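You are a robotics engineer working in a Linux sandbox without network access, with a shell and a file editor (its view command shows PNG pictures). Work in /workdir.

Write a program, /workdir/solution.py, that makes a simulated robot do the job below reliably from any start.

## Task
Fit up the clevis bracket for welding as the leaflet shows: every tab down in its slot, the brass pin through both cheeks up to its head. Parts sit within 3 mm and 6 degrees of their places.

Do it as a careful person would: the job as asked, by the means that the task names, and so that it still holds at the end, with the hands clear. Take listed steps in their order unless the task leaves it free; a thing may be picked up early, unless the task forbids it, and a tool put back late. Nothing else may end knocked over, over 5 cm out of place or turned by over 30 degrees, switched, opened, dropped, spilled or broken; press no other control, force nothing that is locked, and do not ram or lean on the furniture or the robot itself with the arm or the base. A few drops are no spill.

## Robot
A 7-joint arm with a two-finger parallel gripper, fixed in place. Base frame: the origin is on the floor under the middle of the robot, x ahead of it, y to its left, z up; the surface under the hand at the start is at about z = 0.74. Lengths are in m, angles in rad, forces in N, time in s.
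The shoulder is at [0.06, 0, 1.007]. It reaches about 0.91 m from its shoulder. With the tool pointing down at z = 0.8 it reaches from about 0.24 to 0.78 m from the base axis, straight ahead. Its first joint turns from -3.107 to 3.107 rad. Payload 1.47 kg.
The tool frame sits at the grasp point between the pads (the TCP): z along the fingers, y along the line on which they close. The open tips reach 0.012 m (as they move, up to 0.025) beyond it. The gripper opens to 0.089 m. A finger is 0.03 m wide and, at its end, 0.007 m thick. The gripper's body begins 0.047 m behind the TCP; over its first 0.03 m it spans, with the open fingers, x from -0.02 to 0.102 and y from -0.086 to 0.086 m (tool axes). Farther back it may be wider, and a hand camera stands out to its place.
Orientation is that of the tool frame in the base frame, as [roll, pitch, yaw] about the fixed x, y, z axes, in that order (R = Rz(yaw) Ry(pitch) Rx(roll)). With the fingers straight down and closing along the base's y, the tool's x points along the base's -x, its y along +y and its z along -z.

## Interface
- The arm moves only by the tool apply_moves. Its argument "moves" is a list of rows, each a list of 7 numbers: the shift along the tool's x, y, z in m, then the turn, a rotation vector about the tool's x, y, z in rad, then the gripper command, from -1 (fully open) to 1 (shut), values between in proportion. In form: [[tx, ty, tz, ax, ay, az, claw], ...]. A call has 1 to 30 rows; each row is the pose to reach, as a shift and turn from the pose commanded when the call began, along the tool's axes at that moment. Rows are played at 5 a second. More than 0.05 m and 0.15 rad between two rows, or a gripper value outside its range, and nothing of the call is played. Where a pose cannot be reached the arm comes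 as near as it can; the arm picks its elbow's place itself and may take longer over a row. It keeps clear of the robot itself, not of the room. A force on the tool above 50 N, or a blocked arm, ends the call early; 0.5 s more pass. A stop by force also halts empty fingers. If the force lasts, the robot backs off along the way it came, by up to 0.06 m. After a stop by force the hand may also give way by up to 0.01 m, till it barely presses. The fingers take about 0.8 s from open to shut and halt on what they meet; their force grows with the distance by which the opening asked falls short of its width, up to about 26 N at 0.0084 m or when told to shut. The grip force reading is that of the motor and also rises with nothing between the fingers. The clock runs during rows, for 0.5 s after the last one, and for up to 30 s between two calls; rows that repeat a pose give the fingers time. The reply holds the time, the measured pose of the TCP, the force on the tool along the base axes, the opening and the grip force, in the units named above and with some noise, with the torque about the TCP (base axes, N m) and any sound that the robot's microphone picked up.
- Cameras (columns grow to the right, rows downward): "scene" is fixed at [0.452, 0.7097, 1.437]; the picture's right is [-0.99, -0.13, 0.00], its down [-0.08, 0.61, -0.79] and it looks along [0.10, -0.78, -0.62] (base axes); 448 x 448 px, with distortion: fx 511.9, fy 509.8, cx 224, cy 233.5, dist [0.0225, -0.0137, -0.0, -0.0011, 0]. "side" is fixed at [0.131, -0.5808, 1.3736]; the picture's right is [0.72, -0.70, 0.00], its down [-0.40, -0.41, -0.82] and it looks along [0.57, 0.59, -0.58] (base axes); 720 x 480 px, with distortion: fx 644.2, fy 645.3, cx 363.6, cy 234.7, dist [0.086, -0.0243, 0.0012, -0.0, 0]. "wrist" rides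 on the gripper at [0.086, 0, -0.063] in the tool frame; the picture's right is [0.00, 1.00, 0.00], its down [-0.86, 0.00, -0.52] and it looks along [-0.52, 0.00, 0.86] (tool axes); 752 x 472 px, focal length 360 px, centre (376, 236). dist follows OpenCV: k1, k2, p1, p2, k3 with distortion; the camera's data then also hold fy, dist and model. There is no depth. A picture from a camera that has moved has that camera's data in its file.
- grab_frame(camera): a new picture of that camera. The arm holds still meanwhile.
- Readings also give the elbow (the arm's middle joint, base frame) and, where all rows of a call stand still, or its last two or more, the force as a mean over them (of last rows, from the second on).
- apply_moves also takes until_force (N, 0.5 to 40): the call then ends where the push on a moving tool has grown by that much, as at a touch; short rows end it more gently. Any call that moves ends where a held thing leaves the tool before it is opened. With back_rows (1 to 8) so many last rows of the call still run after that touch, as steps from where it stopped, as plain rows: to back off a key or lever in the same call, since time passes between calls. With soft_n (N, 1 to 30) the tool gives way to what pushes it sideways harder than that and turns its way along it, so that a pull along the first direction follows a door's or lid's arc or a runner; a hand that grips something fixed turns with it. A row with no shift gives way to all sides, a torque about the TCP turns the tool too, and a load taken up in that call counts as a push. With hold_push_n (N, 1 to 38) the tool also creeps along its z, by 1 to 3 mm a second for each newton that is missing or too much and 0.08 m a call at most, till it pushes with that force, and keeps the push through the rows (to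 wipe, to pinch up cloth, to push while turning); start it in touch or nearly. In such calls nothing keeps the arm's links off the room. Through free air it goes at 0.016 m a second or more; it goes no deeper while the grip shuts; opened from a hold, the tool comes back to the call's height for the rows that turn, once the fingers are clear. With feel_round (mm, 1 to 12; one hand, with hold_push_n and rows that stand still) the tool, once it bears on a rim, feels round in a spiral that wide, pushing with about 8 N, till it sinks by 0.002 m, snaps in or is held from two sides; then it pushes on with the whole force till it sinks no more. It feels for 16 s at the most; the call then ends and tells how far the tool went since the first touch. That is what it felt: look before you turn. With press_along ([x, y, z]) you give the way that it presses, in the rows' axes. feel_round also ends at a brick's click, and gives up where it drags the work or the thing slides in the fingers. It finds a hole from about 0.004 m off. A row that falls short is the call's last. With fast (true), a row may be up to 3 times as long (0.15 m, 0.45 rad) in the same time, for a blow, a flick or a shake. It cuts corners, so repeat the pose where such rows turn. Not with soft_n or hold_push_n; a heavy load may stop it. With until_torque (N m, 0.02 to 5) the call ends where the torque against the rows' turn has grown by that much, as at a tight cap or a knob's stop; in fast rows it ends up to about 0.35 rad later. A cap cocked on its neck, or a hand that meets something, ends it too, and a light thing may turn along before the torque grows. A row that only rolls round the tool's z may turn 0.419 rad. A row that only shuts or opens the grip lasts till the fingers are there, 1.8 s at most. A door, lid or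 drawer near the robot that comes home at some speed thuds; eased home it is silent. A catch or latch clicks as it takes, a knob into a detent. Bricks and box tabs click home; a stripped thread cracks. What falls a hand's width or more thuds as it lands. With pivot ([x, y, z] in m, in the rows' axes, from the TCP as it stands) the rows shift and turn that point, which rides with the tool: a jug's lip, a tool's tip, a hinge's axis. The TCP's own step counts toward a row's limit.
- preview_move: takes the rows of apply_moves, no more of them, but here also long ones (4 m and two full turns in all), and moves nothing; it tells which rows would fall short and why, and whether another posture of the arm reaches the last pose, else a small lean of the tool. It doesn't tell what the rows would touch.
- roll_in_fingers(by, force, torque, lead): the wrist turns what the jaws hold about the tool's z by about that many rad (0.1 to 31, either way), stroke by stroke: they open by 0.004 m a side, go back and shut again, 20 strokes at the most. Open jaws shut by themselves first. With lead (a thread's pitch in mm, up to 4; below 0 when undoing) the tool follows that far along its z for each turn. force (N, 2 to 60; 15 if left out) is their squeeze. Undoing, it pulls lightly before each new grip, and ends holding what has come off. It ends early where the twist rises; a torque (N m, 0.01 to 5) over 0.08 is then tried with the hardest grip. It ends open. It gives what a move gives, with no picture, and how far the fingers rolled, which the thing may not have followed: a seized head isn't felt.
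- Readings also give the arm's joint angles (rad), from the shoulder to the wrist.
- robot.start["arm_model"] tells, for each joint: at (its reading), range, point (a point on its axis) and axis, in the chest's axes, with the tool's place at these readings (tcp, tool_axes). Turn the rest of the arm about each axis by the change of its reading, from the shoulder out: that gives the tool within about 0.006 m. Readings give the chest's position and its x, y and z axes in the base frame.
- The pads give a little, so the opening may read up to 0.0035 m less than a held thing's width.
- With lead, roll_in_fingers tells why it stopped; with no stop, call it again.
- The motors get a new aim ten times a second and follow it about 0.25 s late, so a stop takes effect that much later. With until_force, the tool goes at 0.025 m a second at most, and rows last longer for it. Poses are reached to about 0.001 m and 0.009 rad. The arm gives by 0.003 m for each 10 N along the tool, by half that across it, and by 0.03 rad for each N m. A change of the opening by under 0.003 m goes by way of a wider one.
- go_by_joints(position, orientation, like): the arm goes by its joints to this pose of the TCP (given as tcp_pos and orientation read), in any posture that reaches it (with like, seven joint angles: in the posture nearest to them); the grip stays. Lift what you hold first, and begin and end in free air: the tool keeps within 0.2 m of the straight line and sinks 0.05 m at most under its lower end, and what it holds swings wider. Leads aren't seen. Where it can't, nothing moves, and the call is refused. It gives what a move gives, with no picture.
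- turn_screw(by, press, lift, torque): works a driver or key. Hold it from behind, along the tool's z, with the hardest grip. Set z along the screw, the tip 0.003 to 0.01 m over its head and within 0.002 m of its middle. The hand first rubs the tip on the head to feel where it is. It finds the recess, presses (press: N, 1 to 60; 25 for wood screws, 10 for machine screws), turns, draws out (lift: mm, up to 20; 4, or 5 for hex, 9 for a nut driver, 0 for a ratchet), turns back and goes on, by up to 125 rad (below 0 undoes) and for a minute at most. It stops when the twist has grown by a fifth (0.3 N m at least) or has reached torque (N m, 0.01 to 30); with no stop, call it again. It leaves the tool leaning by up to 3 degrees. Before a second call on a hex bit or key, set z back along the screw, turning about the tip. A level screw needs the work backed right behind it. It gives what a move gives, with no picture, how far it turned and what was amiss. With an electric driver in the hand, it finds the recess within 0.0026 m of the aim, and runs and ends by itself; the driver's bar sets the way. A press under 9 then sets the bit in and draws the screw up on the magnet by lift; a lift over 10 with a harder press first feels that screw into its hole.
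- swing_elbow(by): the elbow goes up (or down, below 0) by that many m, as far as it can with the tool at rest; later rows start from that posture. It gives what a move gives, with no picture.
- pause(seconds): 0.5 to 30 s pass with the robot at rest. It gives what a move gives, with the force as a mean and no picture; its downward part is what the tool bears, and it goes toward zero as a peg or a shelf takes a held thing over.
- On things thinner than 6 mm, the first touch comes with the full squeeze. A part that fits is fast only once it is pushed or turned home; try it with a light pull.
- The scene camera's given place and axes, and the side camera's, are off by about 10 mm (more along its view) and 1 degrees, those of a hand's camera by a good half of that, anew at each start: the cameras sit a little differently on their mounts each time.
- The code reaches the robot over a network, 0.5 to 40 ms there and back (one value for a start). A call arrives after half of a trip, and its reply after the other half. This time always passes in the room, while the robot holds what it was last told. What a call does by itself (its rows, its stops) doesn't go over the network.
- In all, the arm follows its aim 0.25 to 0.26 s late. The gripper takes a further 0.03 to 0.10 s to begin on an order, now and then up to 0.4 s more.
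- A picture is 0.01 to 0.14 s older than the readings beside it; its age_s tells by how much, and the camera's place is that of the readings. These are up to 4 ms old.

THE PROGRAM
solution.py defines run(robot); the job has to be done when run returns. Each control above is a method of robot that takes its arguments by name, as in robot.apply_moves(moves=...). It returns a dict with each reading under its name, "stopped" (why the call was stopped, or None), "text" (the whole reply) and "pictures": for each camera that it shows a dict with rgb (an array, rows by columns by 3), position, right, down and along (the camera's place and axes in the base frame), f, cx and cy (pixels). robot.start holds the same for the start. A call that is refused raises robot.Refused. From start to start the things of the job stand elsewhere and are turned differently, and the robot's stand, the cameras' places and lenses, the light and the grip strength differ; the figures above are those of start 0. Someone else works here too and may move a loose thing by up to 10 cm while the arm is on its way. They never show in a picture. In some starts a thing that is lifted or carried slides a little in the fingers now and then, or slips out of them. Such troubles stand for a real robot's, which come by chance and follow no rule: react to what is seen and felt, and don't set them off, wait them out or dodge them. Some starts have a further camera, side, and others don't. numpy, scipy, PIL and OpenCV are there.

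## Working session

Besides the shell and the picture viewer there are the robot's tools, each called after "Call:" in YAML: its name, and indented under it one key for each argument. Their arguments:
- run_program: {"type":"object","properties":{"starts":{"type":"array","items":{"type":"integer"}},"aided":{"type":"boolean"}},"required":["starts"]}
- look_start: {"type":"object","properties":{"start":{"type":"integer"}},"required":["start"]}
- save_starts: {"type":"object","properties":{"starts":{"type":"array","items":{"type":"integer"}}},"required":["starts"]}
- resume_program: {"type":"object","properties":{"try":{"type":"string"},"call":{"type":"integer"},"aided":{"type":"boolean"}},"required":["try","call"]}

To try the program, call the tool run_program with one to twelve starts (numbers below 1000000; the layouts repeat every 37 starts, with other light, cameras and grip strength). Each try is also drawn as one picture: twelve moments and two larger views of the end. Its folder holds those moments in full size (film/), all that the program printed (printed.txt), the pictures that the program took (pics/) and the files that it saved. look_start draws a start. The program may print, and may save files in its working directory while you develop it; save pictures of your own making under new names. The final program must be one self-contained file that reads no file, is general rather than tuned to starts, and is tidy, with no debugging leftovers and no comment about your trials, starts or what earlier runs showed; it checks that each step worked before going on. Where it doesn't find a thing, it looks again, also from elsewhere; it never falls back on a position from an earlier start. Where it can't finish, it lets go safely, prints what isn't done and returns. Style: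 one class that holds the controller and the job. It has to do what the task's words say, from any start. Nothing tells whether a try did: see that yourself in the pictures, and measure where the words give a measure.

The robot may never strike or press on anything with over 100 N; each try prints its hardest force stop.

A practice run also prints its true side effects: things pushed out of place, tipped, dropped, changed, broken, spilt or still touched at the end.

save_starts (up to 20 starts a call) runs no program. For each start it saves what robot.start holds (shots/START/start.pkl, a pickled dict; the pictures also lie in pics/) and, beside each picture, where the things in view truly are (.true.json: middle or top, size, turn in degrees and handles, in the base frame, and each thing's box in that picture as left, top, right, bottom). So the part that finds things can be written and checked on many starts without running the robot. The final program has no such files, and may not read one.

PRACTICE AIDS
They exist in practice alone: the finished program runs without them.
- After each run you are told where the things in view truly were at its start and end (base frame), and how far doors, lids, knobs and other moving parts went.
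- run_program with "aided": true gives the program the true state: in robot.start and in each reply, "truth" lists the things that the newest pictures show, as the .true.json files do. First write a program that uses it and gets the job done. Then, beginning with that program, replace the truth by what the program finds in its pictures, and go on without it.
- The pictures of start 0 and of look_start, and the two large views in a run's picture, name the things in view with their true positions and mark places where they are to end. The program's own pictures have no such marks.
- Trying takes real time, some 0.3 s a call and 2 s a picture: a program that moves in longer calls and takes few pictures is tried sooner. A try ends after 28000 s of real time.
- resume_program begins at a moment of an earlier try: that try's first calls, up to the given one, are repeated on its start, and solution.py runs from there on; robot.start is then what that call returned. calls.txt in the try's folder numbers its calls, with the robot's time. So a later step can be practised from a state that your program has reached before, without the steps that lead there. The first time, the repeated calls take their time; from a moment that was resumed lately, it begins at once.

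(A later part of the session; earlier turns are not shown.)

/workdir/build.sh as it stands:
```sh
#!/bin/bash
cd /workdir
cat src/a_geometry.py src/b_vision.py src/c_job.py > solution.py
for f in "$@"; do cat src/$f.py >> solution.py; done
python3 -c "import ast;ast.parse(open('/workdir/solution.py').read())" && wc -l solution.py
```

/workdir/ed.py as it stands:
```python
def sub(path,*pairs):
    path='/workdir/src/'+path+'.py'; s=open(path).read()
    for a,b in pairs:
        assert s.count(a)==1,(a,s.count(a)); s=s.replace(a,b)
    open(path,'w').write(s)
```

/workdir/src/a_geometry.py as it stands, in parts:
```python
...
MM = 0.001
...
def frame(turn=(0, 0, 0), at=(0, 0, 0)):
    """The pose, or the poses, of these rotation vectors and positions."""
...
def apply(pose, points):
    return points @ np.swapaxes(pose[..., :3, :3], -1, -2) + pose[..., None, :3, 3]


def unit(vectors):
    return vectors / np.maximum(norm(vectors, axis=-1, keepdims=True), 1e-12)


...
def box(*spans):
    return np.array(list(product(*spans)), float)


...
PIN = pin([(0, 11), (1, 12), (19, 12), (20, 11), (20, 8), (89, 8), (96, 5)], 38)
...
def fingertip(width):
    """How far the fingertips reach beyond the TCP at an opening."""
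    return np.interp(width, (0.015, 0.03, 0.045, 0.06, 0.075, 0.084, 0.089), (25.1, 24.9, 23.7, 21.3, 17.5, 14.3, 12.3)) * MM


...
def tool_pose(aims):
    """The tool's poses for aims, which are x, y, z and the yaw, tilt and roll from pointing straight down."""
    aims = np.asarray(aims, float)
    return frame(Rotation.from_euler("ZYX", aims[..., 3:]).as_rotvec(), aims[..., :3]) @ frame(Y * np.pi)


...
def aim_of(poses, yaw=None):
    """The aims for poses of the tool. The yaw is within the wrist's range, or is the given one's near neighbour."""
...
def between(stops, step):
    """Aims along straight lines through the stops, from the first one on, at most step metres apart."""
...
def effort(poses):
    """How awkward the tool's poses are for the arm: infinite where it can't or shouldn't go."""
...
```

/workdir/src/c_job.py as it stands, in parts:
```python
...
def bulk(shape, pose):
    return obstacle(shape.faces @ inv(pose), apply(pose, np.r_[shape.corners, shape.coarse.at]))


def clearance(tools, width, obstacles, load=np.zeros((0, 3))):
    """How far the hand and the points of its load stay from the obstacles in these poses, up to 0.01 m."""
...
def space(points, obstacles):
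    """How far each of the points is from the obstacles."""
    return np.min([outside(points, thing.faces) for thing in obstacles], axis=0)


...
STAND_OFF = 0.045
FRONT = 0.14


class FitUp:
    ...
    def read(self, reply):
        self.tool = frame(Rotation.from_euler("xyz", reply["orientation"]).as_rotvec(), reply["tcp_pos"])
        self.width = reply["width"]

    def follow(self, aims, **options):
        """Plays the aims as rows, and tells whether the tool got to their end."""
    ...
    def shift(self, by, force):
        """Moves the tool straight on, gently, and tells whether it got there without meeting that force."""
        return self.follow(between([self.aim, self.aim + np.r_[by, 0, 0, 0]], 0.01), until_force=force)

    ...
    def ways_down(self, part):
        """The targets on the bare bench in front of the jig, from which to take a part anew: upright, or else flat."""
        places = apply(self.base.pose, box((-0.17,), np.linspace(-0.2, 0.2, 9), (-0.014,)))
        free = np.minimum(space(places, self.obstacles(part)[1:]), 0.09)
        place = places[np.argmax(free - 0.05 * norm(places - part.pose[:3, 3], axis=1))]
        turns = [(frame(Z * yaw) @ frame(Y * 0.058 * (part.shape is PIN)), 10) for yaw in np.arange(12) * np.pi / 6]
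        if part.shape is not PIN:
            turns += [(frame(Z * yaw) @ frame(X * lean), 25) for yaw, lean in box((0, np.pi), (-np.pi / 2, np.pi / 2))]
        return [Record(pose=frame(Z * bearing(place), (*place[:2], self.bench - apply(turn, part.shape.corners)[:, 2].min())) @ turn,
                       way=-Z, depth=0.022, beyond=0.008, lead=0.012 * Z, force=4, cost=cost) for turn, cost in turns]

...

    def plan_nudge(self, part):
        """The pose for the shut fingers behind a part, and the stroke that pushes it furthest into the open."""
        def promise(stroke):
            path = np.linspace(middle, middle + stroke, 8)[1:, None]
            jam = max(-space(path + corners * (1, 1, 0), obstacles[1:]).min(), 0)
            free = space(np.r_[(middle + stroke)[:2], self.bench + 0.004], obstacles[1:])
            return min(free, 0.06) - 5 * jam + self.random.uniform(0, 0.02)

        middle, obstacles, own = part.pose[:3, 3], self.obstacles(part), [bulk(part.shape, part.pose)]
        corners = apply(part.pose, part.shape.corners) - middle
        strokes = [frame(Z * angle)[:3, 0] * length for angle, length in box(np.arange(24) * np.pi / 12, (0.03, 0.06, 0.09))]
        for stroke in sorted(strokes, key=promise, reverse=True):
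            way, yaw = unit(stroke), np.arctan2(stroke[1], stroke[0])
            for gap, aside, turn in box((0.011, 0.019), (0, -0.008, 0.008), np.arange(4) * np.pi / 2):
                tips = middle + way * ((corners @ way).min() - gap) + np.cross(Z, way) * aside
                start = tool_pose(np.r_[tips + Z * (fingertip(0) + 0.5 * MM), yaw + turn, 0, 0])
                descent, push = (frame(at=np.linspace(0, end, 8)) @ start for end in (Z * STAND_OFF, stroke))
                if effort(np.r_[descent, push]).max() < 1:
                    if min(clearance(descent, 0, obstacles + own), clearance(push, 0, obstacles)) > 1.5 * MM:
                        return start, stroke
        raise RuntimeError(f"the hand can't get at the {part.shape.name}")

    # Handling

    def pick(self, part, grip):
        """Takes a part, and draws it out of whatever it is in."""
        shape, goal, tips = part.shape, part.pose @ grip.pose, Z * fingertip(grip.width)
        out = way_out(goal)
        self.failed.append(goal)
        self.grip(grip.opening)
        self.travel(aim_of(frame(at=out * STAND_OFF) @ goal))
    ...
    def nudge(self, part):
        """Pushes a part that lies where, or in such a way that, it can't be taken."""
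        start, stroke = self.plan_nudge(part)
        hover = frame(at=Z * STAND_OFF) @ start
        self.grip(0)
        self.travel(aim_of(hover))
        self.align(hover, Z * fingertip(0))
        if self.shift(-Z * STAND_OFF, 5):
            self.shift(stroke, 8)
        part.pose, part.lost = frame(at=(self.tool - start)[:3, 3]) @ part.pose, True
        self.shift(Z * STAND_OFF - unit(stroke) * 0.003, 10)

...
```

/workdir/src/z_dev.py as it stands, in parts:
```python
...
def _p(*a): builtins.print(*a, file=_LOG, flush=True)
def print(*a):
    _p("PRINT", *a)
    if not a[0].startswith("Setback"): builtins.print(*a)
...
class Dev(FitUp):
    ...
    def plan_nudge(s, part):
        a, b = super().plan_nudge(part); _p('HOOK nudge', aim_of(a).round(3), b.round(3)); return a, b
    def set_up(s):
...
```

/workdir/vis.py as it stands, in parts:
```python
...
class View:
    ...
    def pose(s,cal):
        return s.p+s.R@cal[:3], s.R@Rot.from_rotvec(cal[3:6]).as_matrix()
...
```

```bash
cd /workdir; python3 summ.py 018; for s in 0 3 7 12; do echo; tail -n 4 runs/018_start$s/dbg.txt | cut -c1-220; ls -la --time-style=full-iso runs/018_start$s/dbg.txt; done
```

```text
018_start0 HOOK drop web [-27.  -0.  45.] <Setback: caught again.> [stage w w0.006 c10] SLID pic 21 [ 0.5 -0.4 -21.2] [ 0. -0. -0.] [stage w w0.006 c10] I I HOOK drop cheek [-56. 123.  62.] <Setback: the cheek slipped out of the fingers.> FIND cheek lost=True c121 [stage c w0.084 c25] [stage c w0.084 c25] I [stage c w0.084 c10] [stage c w0.084 c10] I I HOOK drop cheek [-67.  42.  62.] <Setback: the cheek slipped out of the fingers.> FIND cheek lost=True c260 HOOK noplan cheek cpu 0.8 HOOK nudge [ 0.506  0.07   0.78   4.451 -0.     0.   ] [-0.023 -0.087  0.   ] FIND cheek lost=True c289 HOOK noplan cheek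 cpu 0.7 HOOK nudge [ 0.485  0.026  0.772  4.451 -0.     0.   ] [-0.023 -0.087  0.   ] FIND cheek lost=True c321 HOOK noplan cheek cpu 0.8 HOOK nudge [ 0.469 -0.141  0.768  3.403 -0.     0.   ] [-0.016  0.058  0.   ] FIND cheek lost=True c352 | min presence [(0.77, 'cheek'), (0.84, 'cheek')] min fit [(0.15, 'cheek'), (0.3, 'web')] pin rel ['[-119.8  -88.1  -14.8]']
018_start12 HOOK drop web [-78.  82.  49.] <Setback: the web slipped out of the fingers.> FIND web lost=True c56 <Setback: the arm stopped on its way.> [stage w w0.006 c10] FIND web lost=True c98 I HOOK drop cheek [-140.  -33.   62.] <Setback: the cheek slipped out of the fingers.> FIND cheek lost=True c170 I HOOK drop cheek [-134.   46.   57.] <Setback: the cheek slipped out of the fingers.> FIND cheek lost=True c242 I HOOK drop gusset [27. 54. 42.] <Setback: the gusset slipped out of the fingers.> FIND gusset lost=True c314 I | min presence [(0.86, 'web'), (0.96, 'cheek')] min fit [(0.21, 'cheek'), (0.3, 'web')] pin rel ['[  51.2 -223.     4.8]']
018_start3 HOOK drop web [-114.   34.   46.] <Setback: the web slipped out of the fingers.> FIND web lost=True c54 I HOOK drop cheek [-80.  81.  57.] <Setback: the cheek slipped out of the fingers.> FIND cheek lost=True c125 HOOK noplan cheek cpu 0.5 HOOK nudge [ 0.5    0.16   0.799  4.712 -0.     0.   ] [-0.   -0.06  0.  ] FIND cheek lost=True c156 [stage c w0.084 c25] [stage c w0.084 c25] I [stage c w0.084 c10] [stage c w0.084 c10] SLID pic 68 [ 0.3 -0.6 -1.9] [-0.1 -0.  0.1] [stage c w0.084 c10] I I HOOK drop cheek [-122.   78.   63.] <Setback: the cheek slipped out of the fingers.> FIND cheek lost=True c301 I HOOK drop gusset [-115. -147.   61.] <Setback: the gusset slipped out of the fingers.> FIND gusset lost=True c375 | min presence [(0.7, 'cheek'), (0.78, 'cheek')]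 min fit [(0.11, 'cheek'), (0.28, 'web')] pin rel ['[  51.3 -169.     4.8]']
018_start7 HOOK drop web [-60.  -1.  50.] <Setback: the web slipped out of the fingers.> FIND web lost=True c60 [stage w w0.041 c25] [stage w w0.041 c25] I [stage w w0.035 c10] [stage w w0.035 c10] I I HOOK drop cheek [-39. 158.  56.] <Setback: the cheek slipped out of the fingers.> FIND cheek lost=True c205 I HOOK drop cheek [-63. 177.  58.] <Setback: the cheek slipped out of the fingers.> FIND cheek lost=True c278 HOOK noplan cheek cpu 0.8 HOOK nudge [ 0.434  0.309  0.8    5.498 -0.     0.   ] [ 0.021 -0.021  0.   ] FIND cheek lost=True c309 [stage c w0.084 c10] [stage c w0.084 c10] SLID pic 96 [-0.2 -0.6 -2.3] [ 0.1 -0.  0.1] [stage c w0.084 c10] I I | min presence [(0.64, 'web'), (0.78, 'web')] min fit [(0.14, 'cheek'), (0.27, 'web')] pin rel ['[ 0.4 22.  26.7]']

  c356 t694 n17 [ 0.432 -0.029  0.947  3.065  0.     0.   ] e[-0.5  0.7  0. ] w[ 3. -3.  4.] F[0.0, -0.5, -1.0] q[ 0.5  0.2  1.  -0.2] 0.0886 
  c358 t698 n17 [0.34  0.005 0.947 1.494 0.    0.   ] e[ 0.2 -0.3  0. ] w[ 5. -2.  2.] F[-0.3, 0.2, -0.5] q[0.6 0.5 1.2 1.2] 0.0886 
  c360 t700 n7 [ 0.433 -0.093  0.947  1.494  0.     0.   ] e[ 0.2 -0.3 -0.1] w[-0. -1.  2.] F[-0.7, 0.2, 0.1] q[0.7 0.3 1.1 1.2] 0.0886 
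      fit cheek 0.81 [449.1 -36.7 743.2] [-20.2  89.8 -20.5] from first 1.3mm views [101, 102, 103, 104]
-rw-r--r-- 1 agent agent 42843 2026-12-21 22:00:23.801933412 +0000 runs/018_start0/dbg.txt

  c379 t683 n17 [ 0.554 -0.096  0.946  2.949  0.     0.   ] e[ 0.9 -0.5 -0.3] w[4. 3. 0.] F[0.0, -0.6, 0.2] q[-0.1  0.   1.1 -0. ] 0.0887 
  c381 t687 n17 [ 0.466 -0.053  0.946  1.378  0.     0.   ] e[-0.6  0.7 -0.1] w[-3. -1.  4.] F[-0.1, -0.1, 0.4] q[-0.1 -0.   1.   1.6] 0.0887 
  c383 t689 n7 [ 0.547 -0.16   0.946  1.378  0.     0.   ] e[ 0.7 -0.6 -1.9] w[-3.  1.  4.] F[-0.6, -0.8, -0.5] q[-0.2  0.   1.1  1.4] 0.0887 
      fit gusset 0.44 [604.1 -62.7 751.3] [-140.5    0.2  136.9] from first 1.4mm views [104, 105, 106, 107]
-rw-r--r-- 1 agent agent 45771 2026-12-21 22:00:25.785933480 +0000 runs/018_start3/dbg.txt

      truth [0.625, 0.122, 0.791] -90.0 0 est-true [-0.4  0.1 -1. ]
  c397 t709 n10 [0.48  0.132 1.009 4.926 0.    0.   ] e[-1.9  0.   0.5] w[-2. -1. -2.] F[-0.2, 0.4, -0.3] q[ 0.1  0.   1.2 -1.5] 0.0884 
FIND gusset lost=False c398
  c399 t713 n14 [ 0.657 -0.053  0.891  4.601  0.     0.   ] e[ 0.7 -0.5 -0.8] w[0. 2. 6.] F[-0.3, -0.5, 0.2] q[-0.2  0.1  1.1 -1.6] 0.0884 
-rw-r--r-- 1 agent agent 47593 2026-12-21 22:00:22.585933370 +0000 runs/018_start7/dbg.txt

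   found rel [  51.2 -223.     4.8] [-0.3  0.1  0. ] cpu 1.3
      truth [0.679, -0.223, 0.765] 0.0 0 est-true [ 0.1 -0.9 -1.3]
PLAN gusset pick [ 0.684 -0.224  0.783  3.136 -0.001 -0.001] put [ 0.597  0.048  0.79   4.712 -0.     0.   ] width 0.006 cost 0.38 0 room 9.0 5.1 cpu 1.1
  c374 t698 n3 [ 0.662 -0.204  0.891  4.364  0.     0.   ] e[ 0.7  0.1 -0.1] w[-4.  1. -0.] F[0.0, 0.0, 0.1] q[ 0.4 -0.2  1.2 -1.4] 0.0245 
-rw-r--r-- 1 agent agent 44039 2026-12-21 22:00:26.417933502 +0000 runs/018_start12/dbg.txt
```

```bash
cd /workdir; grep -E "^(FIND|HOOK|PLAN|PRINT|BASE)|fit |found|truth" runs/018_start0/dbg.txt | sed -n '40,110p' | cut -c1-200; ls runs/018_start0/pics | tail -5; cat t_log.py; cat t31.py
```

```text
FIND web lost=False c89
      fit web 0.79 [574.5   1.  771. ] [-90.4   0.1  -0.1] from first 1.3mm views [28, 29, 30]
   found rel [ 0.1  0.3 13.3] [-90.4   0.1  -0.1] cpu 1.0
      truth [0.575, 0.0, 0.769] -90.0 0 est-true [-0.5  1.  -0.5]
FIND cheek lost=False c99
      fit cheek 0.90 [574.6 235.8 777.7] [-179.9    0.1    0. ] from first 0.8mm views [31, 32, 33]
   found rel [  0.1 235.1  20.1] [-179.9    0.1    0. ] cpu 1.2
      truth [0.575, 0.235, 0.785] -90.0 0 est-true [-0.4  0.8 -1.3]
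PLAN cheek pick [0.575 0.236 0.817 3.143 0.001 0.003] put [ 0.574 -0.021  0.824  3.141 -0.     0.   ] width 0.008 cost 0.00 0 room 9.0 9.0 cpu 0.5
PLAN cheek pick [0.574 0.236 0.838 3.146 0.002 0.004] put [ 0.575 -0.021  0.825  3.141  0.001  0.   ] width 0.008 cost 0.00 0 room 9.0 9.0 cpu 0.0
HOOK drop cheek [-56. 123.  62.]
PRINT Setback: the cheek slipped out of the fingers.
FIND cheek lost=True c121
      fit cheek 0.80 [419.9 179.3 743.2] [-104.1  -89.8  143.9] from first 1.1mm views [35, 36, 37, 38]
      fit cheek 0.87 [420.  179.2 743. ] [ 74.6 -89.9 -37.3] from first 0.5mm views [39, 40, 41]
   found rel [-154.5  178.5  -14.6] [ 74.7 -89.9 -37.3] cpu 4.2
      truth [0.415, 0.176, 0.744] 100.0 90 est-true [-0.6  1.  -0.9]
FIND cheek lost=False c137
      fit cheek 0.85 [420.1 179.1 743.5] [ -38.4  -89.8 -150.4] from first 0.7mm views [42, 43, 44]
   found rel [-154.3  178.4  -14.2] [ -38.4  -89.8 -150.4] cpu 1.0
      truth [0.415, 0.176, 0.744] 100.0 90 est-true [-0.4  0.8 -0.5]
PLAN cheek pick [ 0.434  0.185  0.755  3.525  0.004 -0.002] put [ 0.397  0.214  0.755  5.24  -0.     0.   ] width 0.084 cost 1.00 25 room 2.5 2.5 cpu 0.5
PLAN cheek pick [0.435 0.184 0.774 3.526 0.007 0.002] put [0.396 0.215 0.755 5.24  0.001 0.   ] width 0.084 cost 1.00 25 room 2.5 2.5 cpu 0.0
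      truth [0.407, 0.195, 0.778] -155.0 90 est-true [ 0.6 -0.  -0.8]
FIND cheek lost=False c159
      fit cheek 0.86 [403.2 201.7 742.8] [-84.5 -89.5  65.5] from first 1.2mm views [47, 48, 49]
   found rel [-171.2  201.   -14.9] [-84.4 -89.5  65.5] cpu 1.0
      truth [0.407, 0.196, 0.744] 123.0 90 est-true [-0.7  0.5 -1.2]
FIND cheek lost=False c168
      fit cheek 0.85 [403.3 201.7 743. ] [-84.5 -89.2  65.5] from first 0.4mm views [50, 51, 52]
   found rel [-171.1  201.   -14.7] [-84.5 -89.2  65.5] cpu 1.1
      truth [0.407, 0.196, 0.744] 123.0 90 est-true [-0.7  0.5 -0.9]
PLAN cheek pick [0.397 0.212 0.76  5.253 0.954 0.022] put [ 0.404  0.218  0.763  4.716 -0.611  0.   ] width 0.084 cost 1.45 10 room 2.2 2.5 cpu 0.5
PLAN cheek pick [0.396 0.213 0.779 5.254 0.953 0.02 ] put [ 0.404  0.219  0.763  4.716 -0.614  0.   ] width 0.084 cost 1.45 10 room 2.5 2.5 cpu 0.0
      truth [0.404, 0.202, 0.816] 90.0 0 est-true [-0.2 -1.3 -1.3]
FIND cheek lost=False c190
      fit cheek 0.90 [403.8 203.1 774.6] [179.6  -0.1   0.1] from first 2.7mm views [55, 56, 57]
   found rel [-170.7  202.4   16.9] [179.6  -0.1   0.1] cpu 1.0
      truth [0.404, 0.202, 0.781] 90.0 0 est-true [-0.2  1.1 -0.4]
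FIND cheek lost=False c199
      fit cheek 0.89 [403.8 203.2 774.7] [179.6   0.    0.1] from first 0.1mm views [58, 59, 60]
   found rel [-170.7  202.4   17. ] [179.6   0.    0.1] cpu 1.6
      truth [0.404, 0.202, 0.781] 90.0 0 est-true [-0.2  1.2 -0.3]
PLAN cheek pick [0.404 0.203 0.814 3.135 0.001 0.001] put [ 0.574 -0.021  0.824  3.141 -0.     0.   ] width 0.008 cost 0.00 0 room 9.0 9.0 cpu 0.7
PLAN cheek pick [ 0.403  0.203  0.835  3.133  0.002 -0.002] put [ 0.574 -0.021  0.824  3.141  0.001  0.   ] width 0.008 cost 0.00 0 room 9.0 9.0 cpu 0.0
      truth [0.435, -0.033, 0.822] 90.0 0 est-true [-1.   0.1 -1.1]
FIND cheek lost=False c223
      fit cheek 0.63 [574.8 -20.8 783.7] [-179.8   -0.1   -0.4] from first 1.0mm views [63, 64, 65]
   found rel [  0.4 -21.5  26. ] [-179.8   -0.1   -0.4] cpu 1.7
      truth [0.575, -0.022, 0.791] 90.0 0 est-true [-0.2  1.2 -1.3]
FIND cheek lost=False c233
      fit cheek 0.90 [574.5 293.5 777.6] [179.8   0.1   0.3] from first 0.6mm views [66, 67, 68]
   found rel [  0.  292.8  20. ] [179.8   0.1   0.3] cpu 1.7
      truth [0.575, 0.293, 0.785] -90.0 0 est-true [-0.5  0.5 -1.4]
PLAN cheek pick [0.574 0.294 0.817 3.139 0.005 0.002] put [ 0.574  0.023  0.824  3.141 -0.     0.   ] width 0.008 cost 0.00 0 room 9.0 3.6 cpu 0.8
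PLAN cheek pick [0.574 0.294 0.836 3.137 0.005 0.006] put [0.573 0.023 0.822 3.141 0.    0.   ] width 0.008 cost 0.00 0 room 9.0 3.6 cpu 0.0
      truth [0.434, 0.036, 0.823] -90.0 0 est-true [-0.9 -0.7 -1.1]
HOOK drop cheek [-67.  42.  62.]
PRINT Setback: the cheek slipped out of the fingers.
FIND cheek lost=True c260
      fit cheek 0.75 [498.6  12.6 754.2] [-91.9 -72.6 108.1] from first 1.8mm views [71, 72, 73, 74]
      fit cheek 0.79 [498.8  12.5 754.4] [-92.4 -72.4 107.7] from first 0.3mm views [75, 76, 77]
   found rel [-75.6  11.8  -3.3] [-92.4 -72.4 107.7] cpu 9.1
      truth [0.497, 0.006, 0.755] 0.0 96 est-true [-0.2  0.9 -1.1]
FIND cheek lost=False c276
      fit cheek 0.80 [498.8  12.5 754.1] [-92.1 -72.3 107.8] from first 0.4mm views [78, 79, 80]
   found rel [-75.6  11.8  -3.6] [-92.1 -72.3 107.8] cpu 1.5
      truth [0.497, 0.006, 0.755] 0.0 96 est-true [-0.1  0.9 -1.5]
HOOK noplan cheek cpu 0.8
HOOK nudge [ 0.506  0.07   0.78   4.451 -0.     0.   ] [-0.023 -0.087  0.   ]
FIND cheek lost=True c289
404_wrist.png
406_wrist.json
406_wrist.png
408_wrist.json
408_wrist.png
from t_common import *
exec(open('/workdir/src/c_job.py').read())
SH=dict(web=WEB,cheek=CHEEK,gusset=GUSSET,pin=PIN)
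class Log:
    def __init__(s,path): s.E={e['n']:e for e in pickle.load(open('/workdir/runs/'+path+'/log.pkl','rb'))}; s.wood=[e['wood'] for e in s.E.values() if e['wood'] is not None][0]
    def view(s,n,mount='own'):
        e=s.E[n]; p=dict(e['picture'],rgb=cv2.imdecode(e['png'],1))
        v=make_view(p,e['tool'],e['width'],s.wood,e['mount'] if isinstance(mount,str) else mount); v.rgb=p['rgb']; v.n=n; return v
    def job(s,n):
        e=s.E[n]; J=FitUp(Record(start=dict(orientation=[0,0,0],tcp_pos=[0,0,0],width=0)))
        for k in ('wood','mount','bench','fixtures','aim','opening','tool','width'): setattr(J,k,e[k])
        J.base=Record(shape=BASE,pose=e['base']); J.parts=[Record(shape=SH[a],pose=b,lost=c,handled=d) for a,b,c,d in e['parts']]
        if e['held'] is not None: J.held=J.parts[e['held']]; J.hold=Record(**e['hold'])
        return J
def sheet(ims,cols,path='v/a.png',scale=1):
    ims=list(ims); ims+=[ims[0]*0]*(-len(ims)%cols)
    im=np.vstack([np.hstack(ims[i:i+cols]) for i in range(0,len(ims),cols)])
    cv2.imwrite('/workdir/'+path,cv2.resize(im,None,fx=scale,fy=scale,interpolation=cv2.INTER_AREA))
def crop(v,things,at,size=110,scale=3,edges=False):
    im=draw(v,things,scale,edges); c=(project(v,np.array([at]))[0]*scale).astype(int); r=size*scale
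    im=np.pad(im,((r,r),(r,r),(0,0))); c=c.clip(0,np.array(v.rgb.shape[1::-1])*scale); return im[c[1]:c[1]+2*r,c[0]:c[0]+2*r].copy()
from t_log import *
for run in sys.argv[1:]:
    L=Log(run); N=max(L.E); J=L.job(N)
    P=[p for p in J.parts if p.handled and not any(J.occupant(s) is p for s in SLOTS)][-1]
    print(run,N,P.shape.name,show(inv(J.base.pose)@P.pose))
    for k in range(4):
        t=time.time(); a,b=J.plan_nudge(P); print('   ',((a-P.pose)[:3,3]*1000).round(),aim_of(a)[3].round(2),(b*1000).round(),round(time.time()-t,1))
```

```bash
cd /workdir; grep -E "^(FIND|HOOK|PLAN|PRINT|BASE)|fit |found|truth|until_force" runs/018_start0/dbg.txt | tail -42 | cut -c1-210; ls runs/018_start0/pics | head -5; ls runs/018_start0/pics | wc -l
```

```text
      fit cheek 0.79 [498.8  12.5 754.4] [-92.4 -72.4 107.7] from first 0.3mm views [75, 76, 77]
   found rel [-75.6  11.8  -3.3] [-92.4 -72.4 107.7] cpu 9.1
      truth [0.497, 0.006, 0.755] 0.0 96 est-true [-0.2  0.9 -1.1]
FIND cheek lost=False c276
      fit cheek 0.80 [498.8  12.5 754.1] [-92.1 -72.3 107.8] from first 0.4mm views [78, 79, 80]
   found rel [-75.6  11.8  -3.6] [-92.1 -72.3 107.8] cpu 1.5
      truth [0.497, 0.006, 0.755] 0.0 96 est-true [-0.1  0.9 -1.5]
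HOOK noplan cheek cpu 0.8
HOOK nudge [ 0.506  0.07   0.78   4.451 -0.     0.   ] [-0.023 -0.087  0.   ]
  c287 t545 n5 [ 0.507  0.07   0.778  4.451 -0.     0.   ] e[-0.8 -0.1  0.7] w[-1.  4. -0.] F[-0.6, 1.1, 0.2] q[-0.   0.   0.6 -1.2] 0.0 until_force=5 
  c288 t550 n10 [ 0.484 -0.017  0.778  4.451 -0.     0.   ] e[-0.5 -0.2  0.2] w[1. 3. 0.] F[-0.2, 0.5, 0.4] q[-0.1  0.   0.5 -1.4] 0.0 until_force=8 
  c289 t552 n5 [ 0.484 -0.014  0.823  4.451 -0.     0.   ] e[-0.8 -0.6  0.6] w[-1.  4. -0.] F[1.1, -0.2, -0.6] q[-0.1  0.   0.7 -1.4] 0.0 until_force=10 
FIND cheek lost=True c289
      fit cheek 0.74 [468.7 -33.2 747. ] [  88.6   83.5 -118.1] from first 1.3mm views [81, 82, 83, 84]
      fit cheek 0.80 [468.7 -33.4 746.9] [  83.6   83.2 -113. ] from first 0.7mm views [85, 86, 87]
   found rel [-105.7  -34.1  -10.8] [  83.6   83.2 -113. ] cpu 6.6
      truth [0.466, -0.039, 0.748] 0.0 93 est-true [-0.3  0.4 -1.4]
FIND cheek lost=False c307
      fit cheek 0.80 [469.  -33.4 746.7] [  83.8   82.9 -113.2] from first 0.4mm views [88, 89, 90]
   found rel [-105.4  -34.1  -11. ] [  83.8   82.9 -113.2] cpu 1.4
      truth [0.466, -0.039, 0.748] 0.0 93 est-true [ 0.1  0.3 -1.6]
HOOK noplan cheek cpu 0.7
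HOOK nudge [ 0.485  0.026  0.772  4.451 -0.     0.   ] [-0.023 -0.087  0.   ]
  c319 t614 n5 [ 0.487  0.027  0.773  4.451 -0.     0.   ] e[-1.1  0.3 -0.5] w[-3.  0.  2.] F[0.2, -0.1, 0.8] q[ 0.2 -0.1  0.5 -1.2] 0.0002 until_force=5 
  c320 t618 n10 [ 0.463 -0.06   0.773  4.451 -0.     0.   ] e[-0.8 -0.9 -0.6] w[-3.  0.  2.] F[0.0, 0.1, 0.1] q[ 0.1 -0.1  0.5 -1.4] 0.0002 until_force=8 
  c321 t620 n5 [ 0.464 -0.057  0.818  4.451 -0.     0.   ] e[0.5 0.5 1. ] w[-4. -2.  2.] F[0.7, -0.4, 0.4] q[ 0.2 -0.   0.6 -1.4] 0.0002 until_force=10 
FIND cheek lost=True c321
      fit cheek 0.78 [454.4 -87.5 743.1] [ 52.7  88.8 -68. ] from first 0.5mm views [91, 92, 93, 94]
      fit cheek 0.85 [454.4 -87.4 743.1] [ 47.2  89.4 -62.5] from first 0.5mm views [95, 96, 97]
   found rel [-120.   -88.1  -14.6] [ 47.2  89.4 -62.5] cpu 5.9
      truth [0.454, -0.094, 0.744] -106.0 90 est-true [-1.2  0.8 -0.9]
FIND cheek lost=False c339
      fit cheek 0.86 [454.5 -87.4 742.8] [ 51.2  88.9 -66.6] from first 0.7mm views [98, 99, 100]
   found rel [-119.8  -88.1  -14.8] [ 51.2  88.9 -66.6] cpu 1.5
      truth [0.454, -0.094, 0.744] -106.0 90 est-true [-1.1  0.8 -1.1]
HOOK noplan cheek cpu 0.8
HOOK nudge [ 0.469 -0.141  0.768  3.403 -0.     0.   ] [-0.016  0.058  0.   ]
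  c350 t679 n5 [ 0.469 -0.141  0.768  3.403 -0.     0.   ] e[-0.7 -0.5 -0.5] w[ 0.  2. -2.] F[0.0, -0.1, 0.5] q[ 0.3 -0.1  0.5 -0.5] 0.0003 until_force=5 
  c351 t682 n7 [ 0.453 -0.083  0.768  3.403 -0.     0.   ] e[-1.3  0.4  0.1] w[-2.  2.  0.] F[-0.4, -0.3, 1.4] q[ 0.3 -0.1  0.5 -0.4] 0.0003 until_force=8 
  c352 t684 n5 [ 0.454 -0.086  0.813  3.403 -0.     0.   ] e[-0.2  0.9  0.5] w[-2.  2.  0.] F[0.0, 0.0, 0.2] q[ 0.3 -0.   0.6 -0.4] 0.0003 until_force=10 
FIND cheek lost=True c352
      fit cheek 0.81 [449.1 -36.7 743.2] [-20.2  89.8 -20.5] from first 1.3mm views [101, 102, 103, 104]
000_scene.json
000_scene.png
000_side.json
000_side.png
000_wrist.json
214
```

```bash
cd /workdir; mkdir -p v; python3 - <<'E'
import cv2,glob,numpy as np
f=sorted(glob.glob('runs/018_start0/pics/*_wrist.png'))
print(len(f),f[-30:])
sel=[f[80],f[90],f[100],f[104]]
ims=[cv2.imread(x) for x in sel]
cv2.imwrite('v/a.png',np.vstack([np.hstack(ims[:2]),np.hstack(ims[2:])]))
E
```

```text
105 ['runs/018_start0/pics/313_wrist.png', 'runs/018_start0/pics/316_wrist.png', 'runs/018_start0/pics/318_wrist.png', 'runs/018_start0/pics/320_wrist.png', 'runs/018_start0/pics/322_wrist.png', 'runs/018_start0/pics/325_wrist.png', 'runs/018_start0/pics/335_wrist.png', 'runs/018_start0/pics/337_wrist.png', 'runs/018_start0/pics/339_wrist.png', 'runs/018_start0/pics/341_wrist.png', 'runs/018_start0/pics/344_wrist.png', 'runs/018_start0/pics/346_wrist.png', 'runs/018_start0/pics/349_wrist.png', 'runs/018_start0/pics/353_wrist.png', 'runs/018_start0/pics/356_wrist.png', 'runs/018_start0/pics/358_wrist.png', 'runs/018_start0/pics/369_wrist.png', 'runs/018_start0/pics/371_wrist.png', 'runs/018_start0/pics/373_wrist.png', 'runs/018_start0/pics/375_wrist.png', 'runs/018_start0/pics/378_wrist.png', 'runs/018_start0/pics/380_wrist.png',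 'runs/018_start0/pics/383_wrist.png', 'runs/018_start0/pics/387_wrist.png', 'runs/018_start0/pics/390_wrist.png', 'runs/018_start0/pics/392_wrist.png', 'runs/018_start0/pics/402_wrist.png', 'runs/018_start0/pics/404_wrist.png', 'runs/018_start0/pics/406_wrist.png', 'runs/018_start0/pics/408_wrist.png']
```

View /workdir/v/a.png

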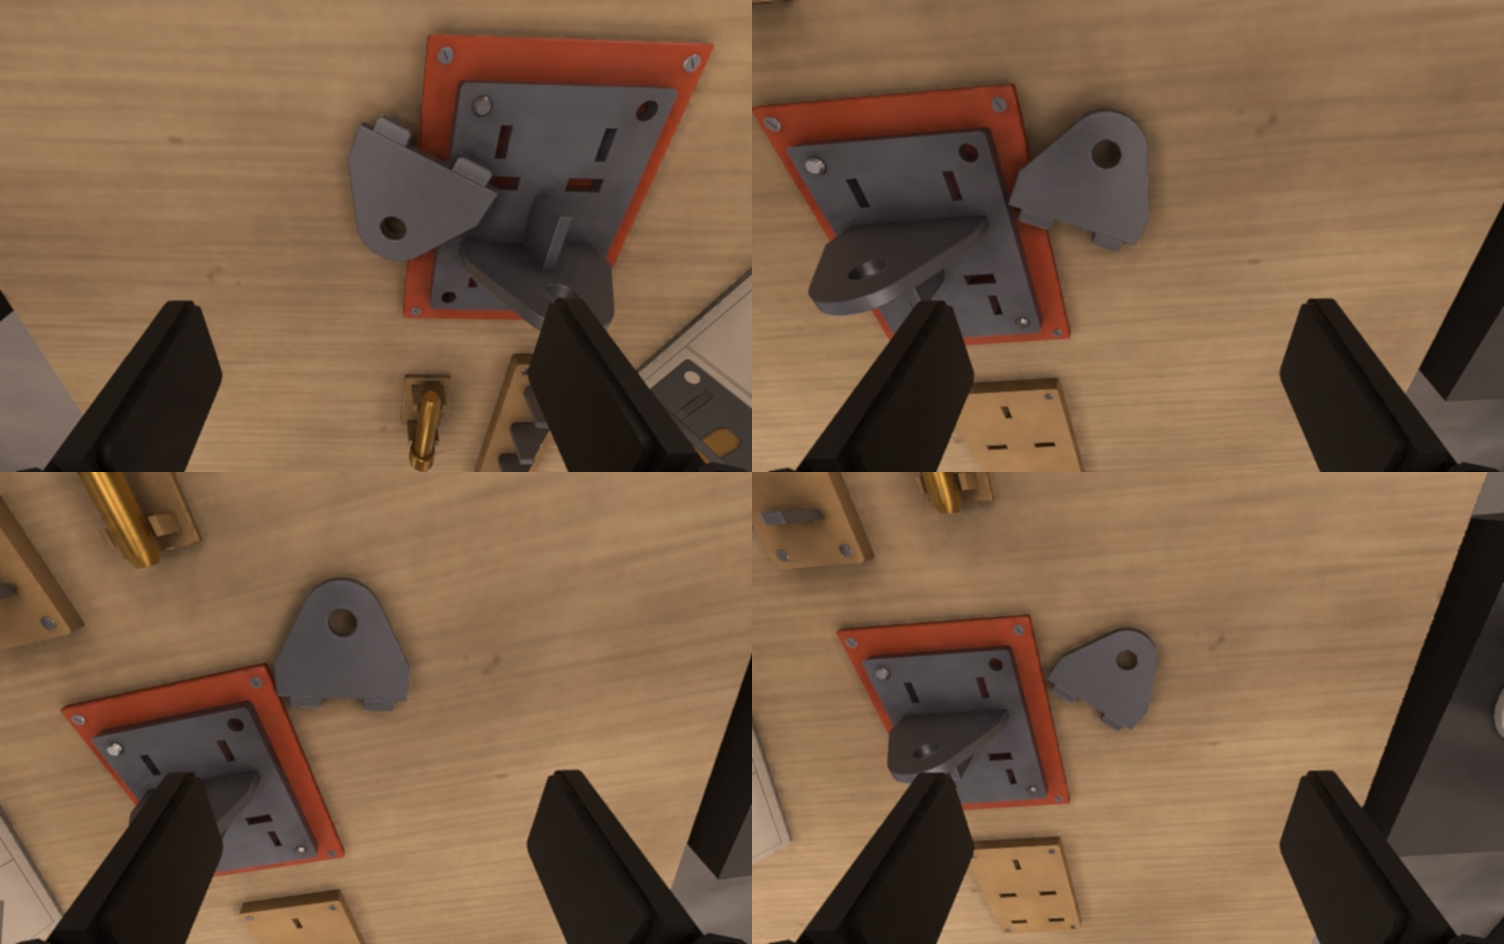

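```bash
cd /workdir; python3 - <<'E'
from ed import sub
s=open('src/c_job.py').read()
a=s.index("    def plan_nudge"); b=s.index("    # Handling")
s=s[:a]+'''    def plan_nudge(self, part):
        """The pose for the shut fingers on or behind a part, which of these it is, and a stroke into the open."""
        def promise(stroke):
            path = np.linspace(middle, middle + stroke, 8)[1:, None]
            jam = max(-space(path + corners * (1, 1, 0), obstacles[1:]).min(), 0)
            free = space(np.r_[(middle + stroke)[:2], self.bench + 0.004], obstacles[1:]) - shape.radius
            astray = abs(middle[0] + stroke[0] - self.base.pose[0, 3] + APRON)
            return min(free, 0.035) - 5 * jam - 0.1 * astray + self.random.uniform(0, 0.015)

        shape, middle, obstacles = part.shape, part.pose[:3, 3], self.obstacles(part)
        corners, own = apply(part.pose, shape.corners) - middle, bulk(shape, part.pose)
        slope = np.arccos(min(abs(part.pose[2, 1]), 1))
        tops = apply(part.pose, np.r_[[np.zeros(3)], 0.6 * shape.inner]) + Z * (shape.thick / 2 + 0.002 + 0.02 * slope)
        strokes = [frame(Z * k * np.pi / 12)[:3, 0] * length for k, length in box(range(24), (0.03, 0.06, 0.09))]
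        for stroke in sorted(strokes, key=promise, reverse=True):
            way, yaw = unit(stroke), np.arctan2(stroke[1], stroke[0])
            touches = [(tips, True) for tips in tops if slope < 0.6 and shape is not PIN]
            touches += [(middle + way * ((corners @ way).min() - gap) + np.cross(Z, way) * aside, False)
                        for gap, aside in box((0.011, 0.019), (0, -0.008, 0.008))]
            for (tips, on_top), turn in product(touches, np.arange(4) * np.pi / 2):
                start = tool_pose(np.r_[tips + Z * (fingertip(0) + 0.5 * MM), yaw + turn, 0, 0])
                descent, push = (frame(at=np.linspace(0, end, 8)) @ start for end in (Z * STAND_OFF, stroke))
                if effort(np.r_[descent, push]).max() < 1:
                    if min(clearance(descent, 0, [*obstacles, own]), clearance(push, 0, obstacles)) > 1.5 * MM:
                        return start, on_top, stroke
        raise RuntimeError(f"the hand can't get at the {shape.name}")

'''+s[b:]
open('src/c_job.py','w').write(s)
sub('c_job',('''        """Pushes a part that lies where, or in such a way that, it can't be taken."""
        start, stroke = self.plan_nudge(part)''','''        """Drags or pushes a part that lies where, or in such a way that, it can't be taken."""
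        start, on_top, stroke = self.plan_nudge(part)'''),
('''        if self.shift(-Z * STAND_OFF, 5):
            self.shift(stroke, 8)
''','''        if on_top:
            self.shift(-Z * (STAND_OFF + 0.01), 4)
            self.follow(between([self.aim, self.aim + np.r_[stroke, 0, 0, 0]], 0.0045), hold_push_n=6)
        elif self.shift(-Z * STAND_OFF, 5):
            self.shift(stroke, 8)
'''),
("box((-0.17,), np.linspace","box((-APRON,), np.linspace"),
("FRONT = 0.14\n","FRONT = 0.14\nAPRON = 0.17\n"))
sub('z_dev',("a, b = super().plan_nudge(part); _p('HOOK nudge', aim_of(a).round(3), b.round(3)); return a, b","a, top, b = super().plan_nudge(part); _p('HOOK nudge', top, aim_of(a).round(3), b.round(3)); return a, top, b"))
E
sed -i 's/a,b=J.plan_nudge(P); print(/a,top,b=J.plan_nudge(P); print(top,/' t31.py
cat > src/x_nudge.py <<'E'


class Test(Test):
    nudged = []
    def plan(s, part, place):
        if not s.held and abs(part.pose[2, 1]) > 0.8 and not any(part is p for p in s.nudged):
            s.nudged.append(part); return None, None
        return super().plan(part, place)
E
./build.sh z_dev x_drop x_nudge; python3 t31.py 017_start0 017_start3 017_start7 017_start12
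```

```text
1282 solution.py
017_start0 105 cheek (array([-184.96,   40.68,   15.93]), array([   3.17,   61.92, -179.89]))
False     [-33. -33.  26.] 0.79 [21. 21.  0.] 0.1
False     [-44.  25.  26.] 5.76 [ 26. -15.   0.] 0.1
False     [-19. -34.  26.] 1.05 [15. 26.  0.] 0.1
False     [-31.  31.  26.] 5.5 [ 21. -21.   0.] 0.1
017_start3 226 gusset (array([ -18.33, -254.44,   -3.12]), array([-20.25, -89.14,  15.75]))
False     [22. 22. 26.] 4.19 [-45. -78.   0.] 0.2
False     [22. 22. 26.] 4.19 [-45. -78.   0.] 0.2
False     [22. 22. 26.] 4.19 [-45. -78.   0.] 0.2
False     [22. 22. 26.] 4.19 [-45. -78.   0.] 0.2
017_start7 156 gusset (array([   9.68, -167.59,  -15.17]), array([38.5 , -0.72, 88.2 ]))
True     [-6. -2. 31.] 4.45 [-16. -58.   0.] 0.1
True     [-6. -2. 31.] 1.83 [-8. 29.  0.] 0.8
True     [-6. -2. 31.] 2.09 [-15.  26.   0.] 0.1
True     [-6. -2. 31.] 4.45 [-16. -58.   0.] 0.1
017_start12 130 gusset (array([  -6.6 , -205.05,  -14.68]), array([37.47, -2.45, 88.4 ]))
True     [ 0.  0. 32.] 4.71 [ -0. -90.   0.] 0.1
True     [ 0.  0. 32.] 1.57 [ 0. 60.  0.] 0.1
True     [ 0.  0. 32.] 4.71 [ -0. -30.   0.] 0.1
True     [ 0.  0. 32.] 4.71 [ -0. -60.   0.] 0.1
```

Call:
run_program:
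  starts: [0,7]
  aided: true

```text
start 0: the program ran to its end; ended at 2931 s after 1563 calls; force stops 0; side effects: none; picture: runs/019_start0/film.png
truly, at the start (base frame, m): cheek plate middle [0.575, 0.293, 0.785], turned -90.0 degrees; cheek plate middle [0.575, 0.235, 0.785], turned -90.0 degrees; web plate middle [0.575, 0.179, 0.763], turned -90.0 degrees; gusset middle [0.629, -0.169, 0.765], turned 0.0 degrees; gusset middle [0.629, -0.223, 0.765], turned 0.0 degrees; gusset middle [0.629, -0.277, 0.765], turned 0.0 degrees; gusset middle [0.629, -0.331, 0.765], turned 0.0 degrees; alignment pin middle [0.53, -0.212, 0.766], turned -91.0 degrees; slotted base plate middle [0.575, 0.0, 0.753], turned -90.0 degrees
truly, at the end (base frame, m): cheek plate middle [0.575, 0.022, 0.791], turned 90.0 degrees; cheek plate middle [0.575, -0.022, 0.791], turned -90.0 degrees; web plate middle [0.575, 0.0, 0.769], turned 90.0 degrees; gusset middle [0.603, 0.045, 0.771], turned 90.0 degrees; gusset middle [0.547, 0.045, 0.771], turned 90.0 degrees; gusset middle [0.603, -0.044, 0.771], turned -90.0 degrees; gusset middle [0.547, -0.044, 0.771], turned -91.0 degrees; alignment pin middle [0.575, 0.002, 0.807], turned 180.0 degrees; slotted base plate middle [0.575, 0.0, 0.753], turned -90.0 degrees; leaflet middle [0.835, -0.098, 0.873], turned -109.0 degrees
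The bracket is fitted up.

start 7: the program ran to its end; ended at 605 s after 324 calls; force stops 0; side effects: none; picture: runs/019_start7/film.png
truly, at the start (base frame, m): cheek plate middle [0.625, 0.393, 0.785], turned -90.0 degrees; cheek plate middle [0.625, 0.335, 0.785], turned -90.0 degrees; web plate middle [0.625, 0.279, 0.763], turned -90.0 degrees; gusset middle [0.679, -0.069, 0.765], turned 0.0 degrees; gusset middle [0.679, -0.123, 0.765], turned 0.0 degrees; gusset middle [0.679, -0.177, 0.765], turned 0.0 degrees; gusset middle [0.679, -0.231, 0.765], turned 0.0 degrees; alignment pin middle [0.58, -0.112, 0.766], turned -91.0 degrees; slotted base plate middle [0.625, 0.1, 0.753], turned -90.0 degrees
truly, at the end (base frame, m): cheek plate middle [0.425, 0.282, 0.744], turned 31.0 degrees; cheek plate middle [0.625, 0.078, 0.791], turned -90.0 degrees; web plate middle [0.625, 0.1, 0.769], turned -90.0 degrees; gusset middle [0.679, -0.069, 0.765], turned 0.0 degrees; gusset middle [0.679, -0.123, 0.765], turned 0.0 degrees; gusset middle [0.679, -0.177, 0.765], turned 0.0 degrees; gusset middle [0.679, -0.231, 0.765], turned 0.0 degrees; alignment pin middle [0.58, -0.112, 0.766], turned -91.0 degrees; slotted base plate middle [0.625, 0.1, 0.753], turned -90.0 degrees
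Not done. Not in place: cheek, gusset, gusset, gusset, gusset, pin.
```

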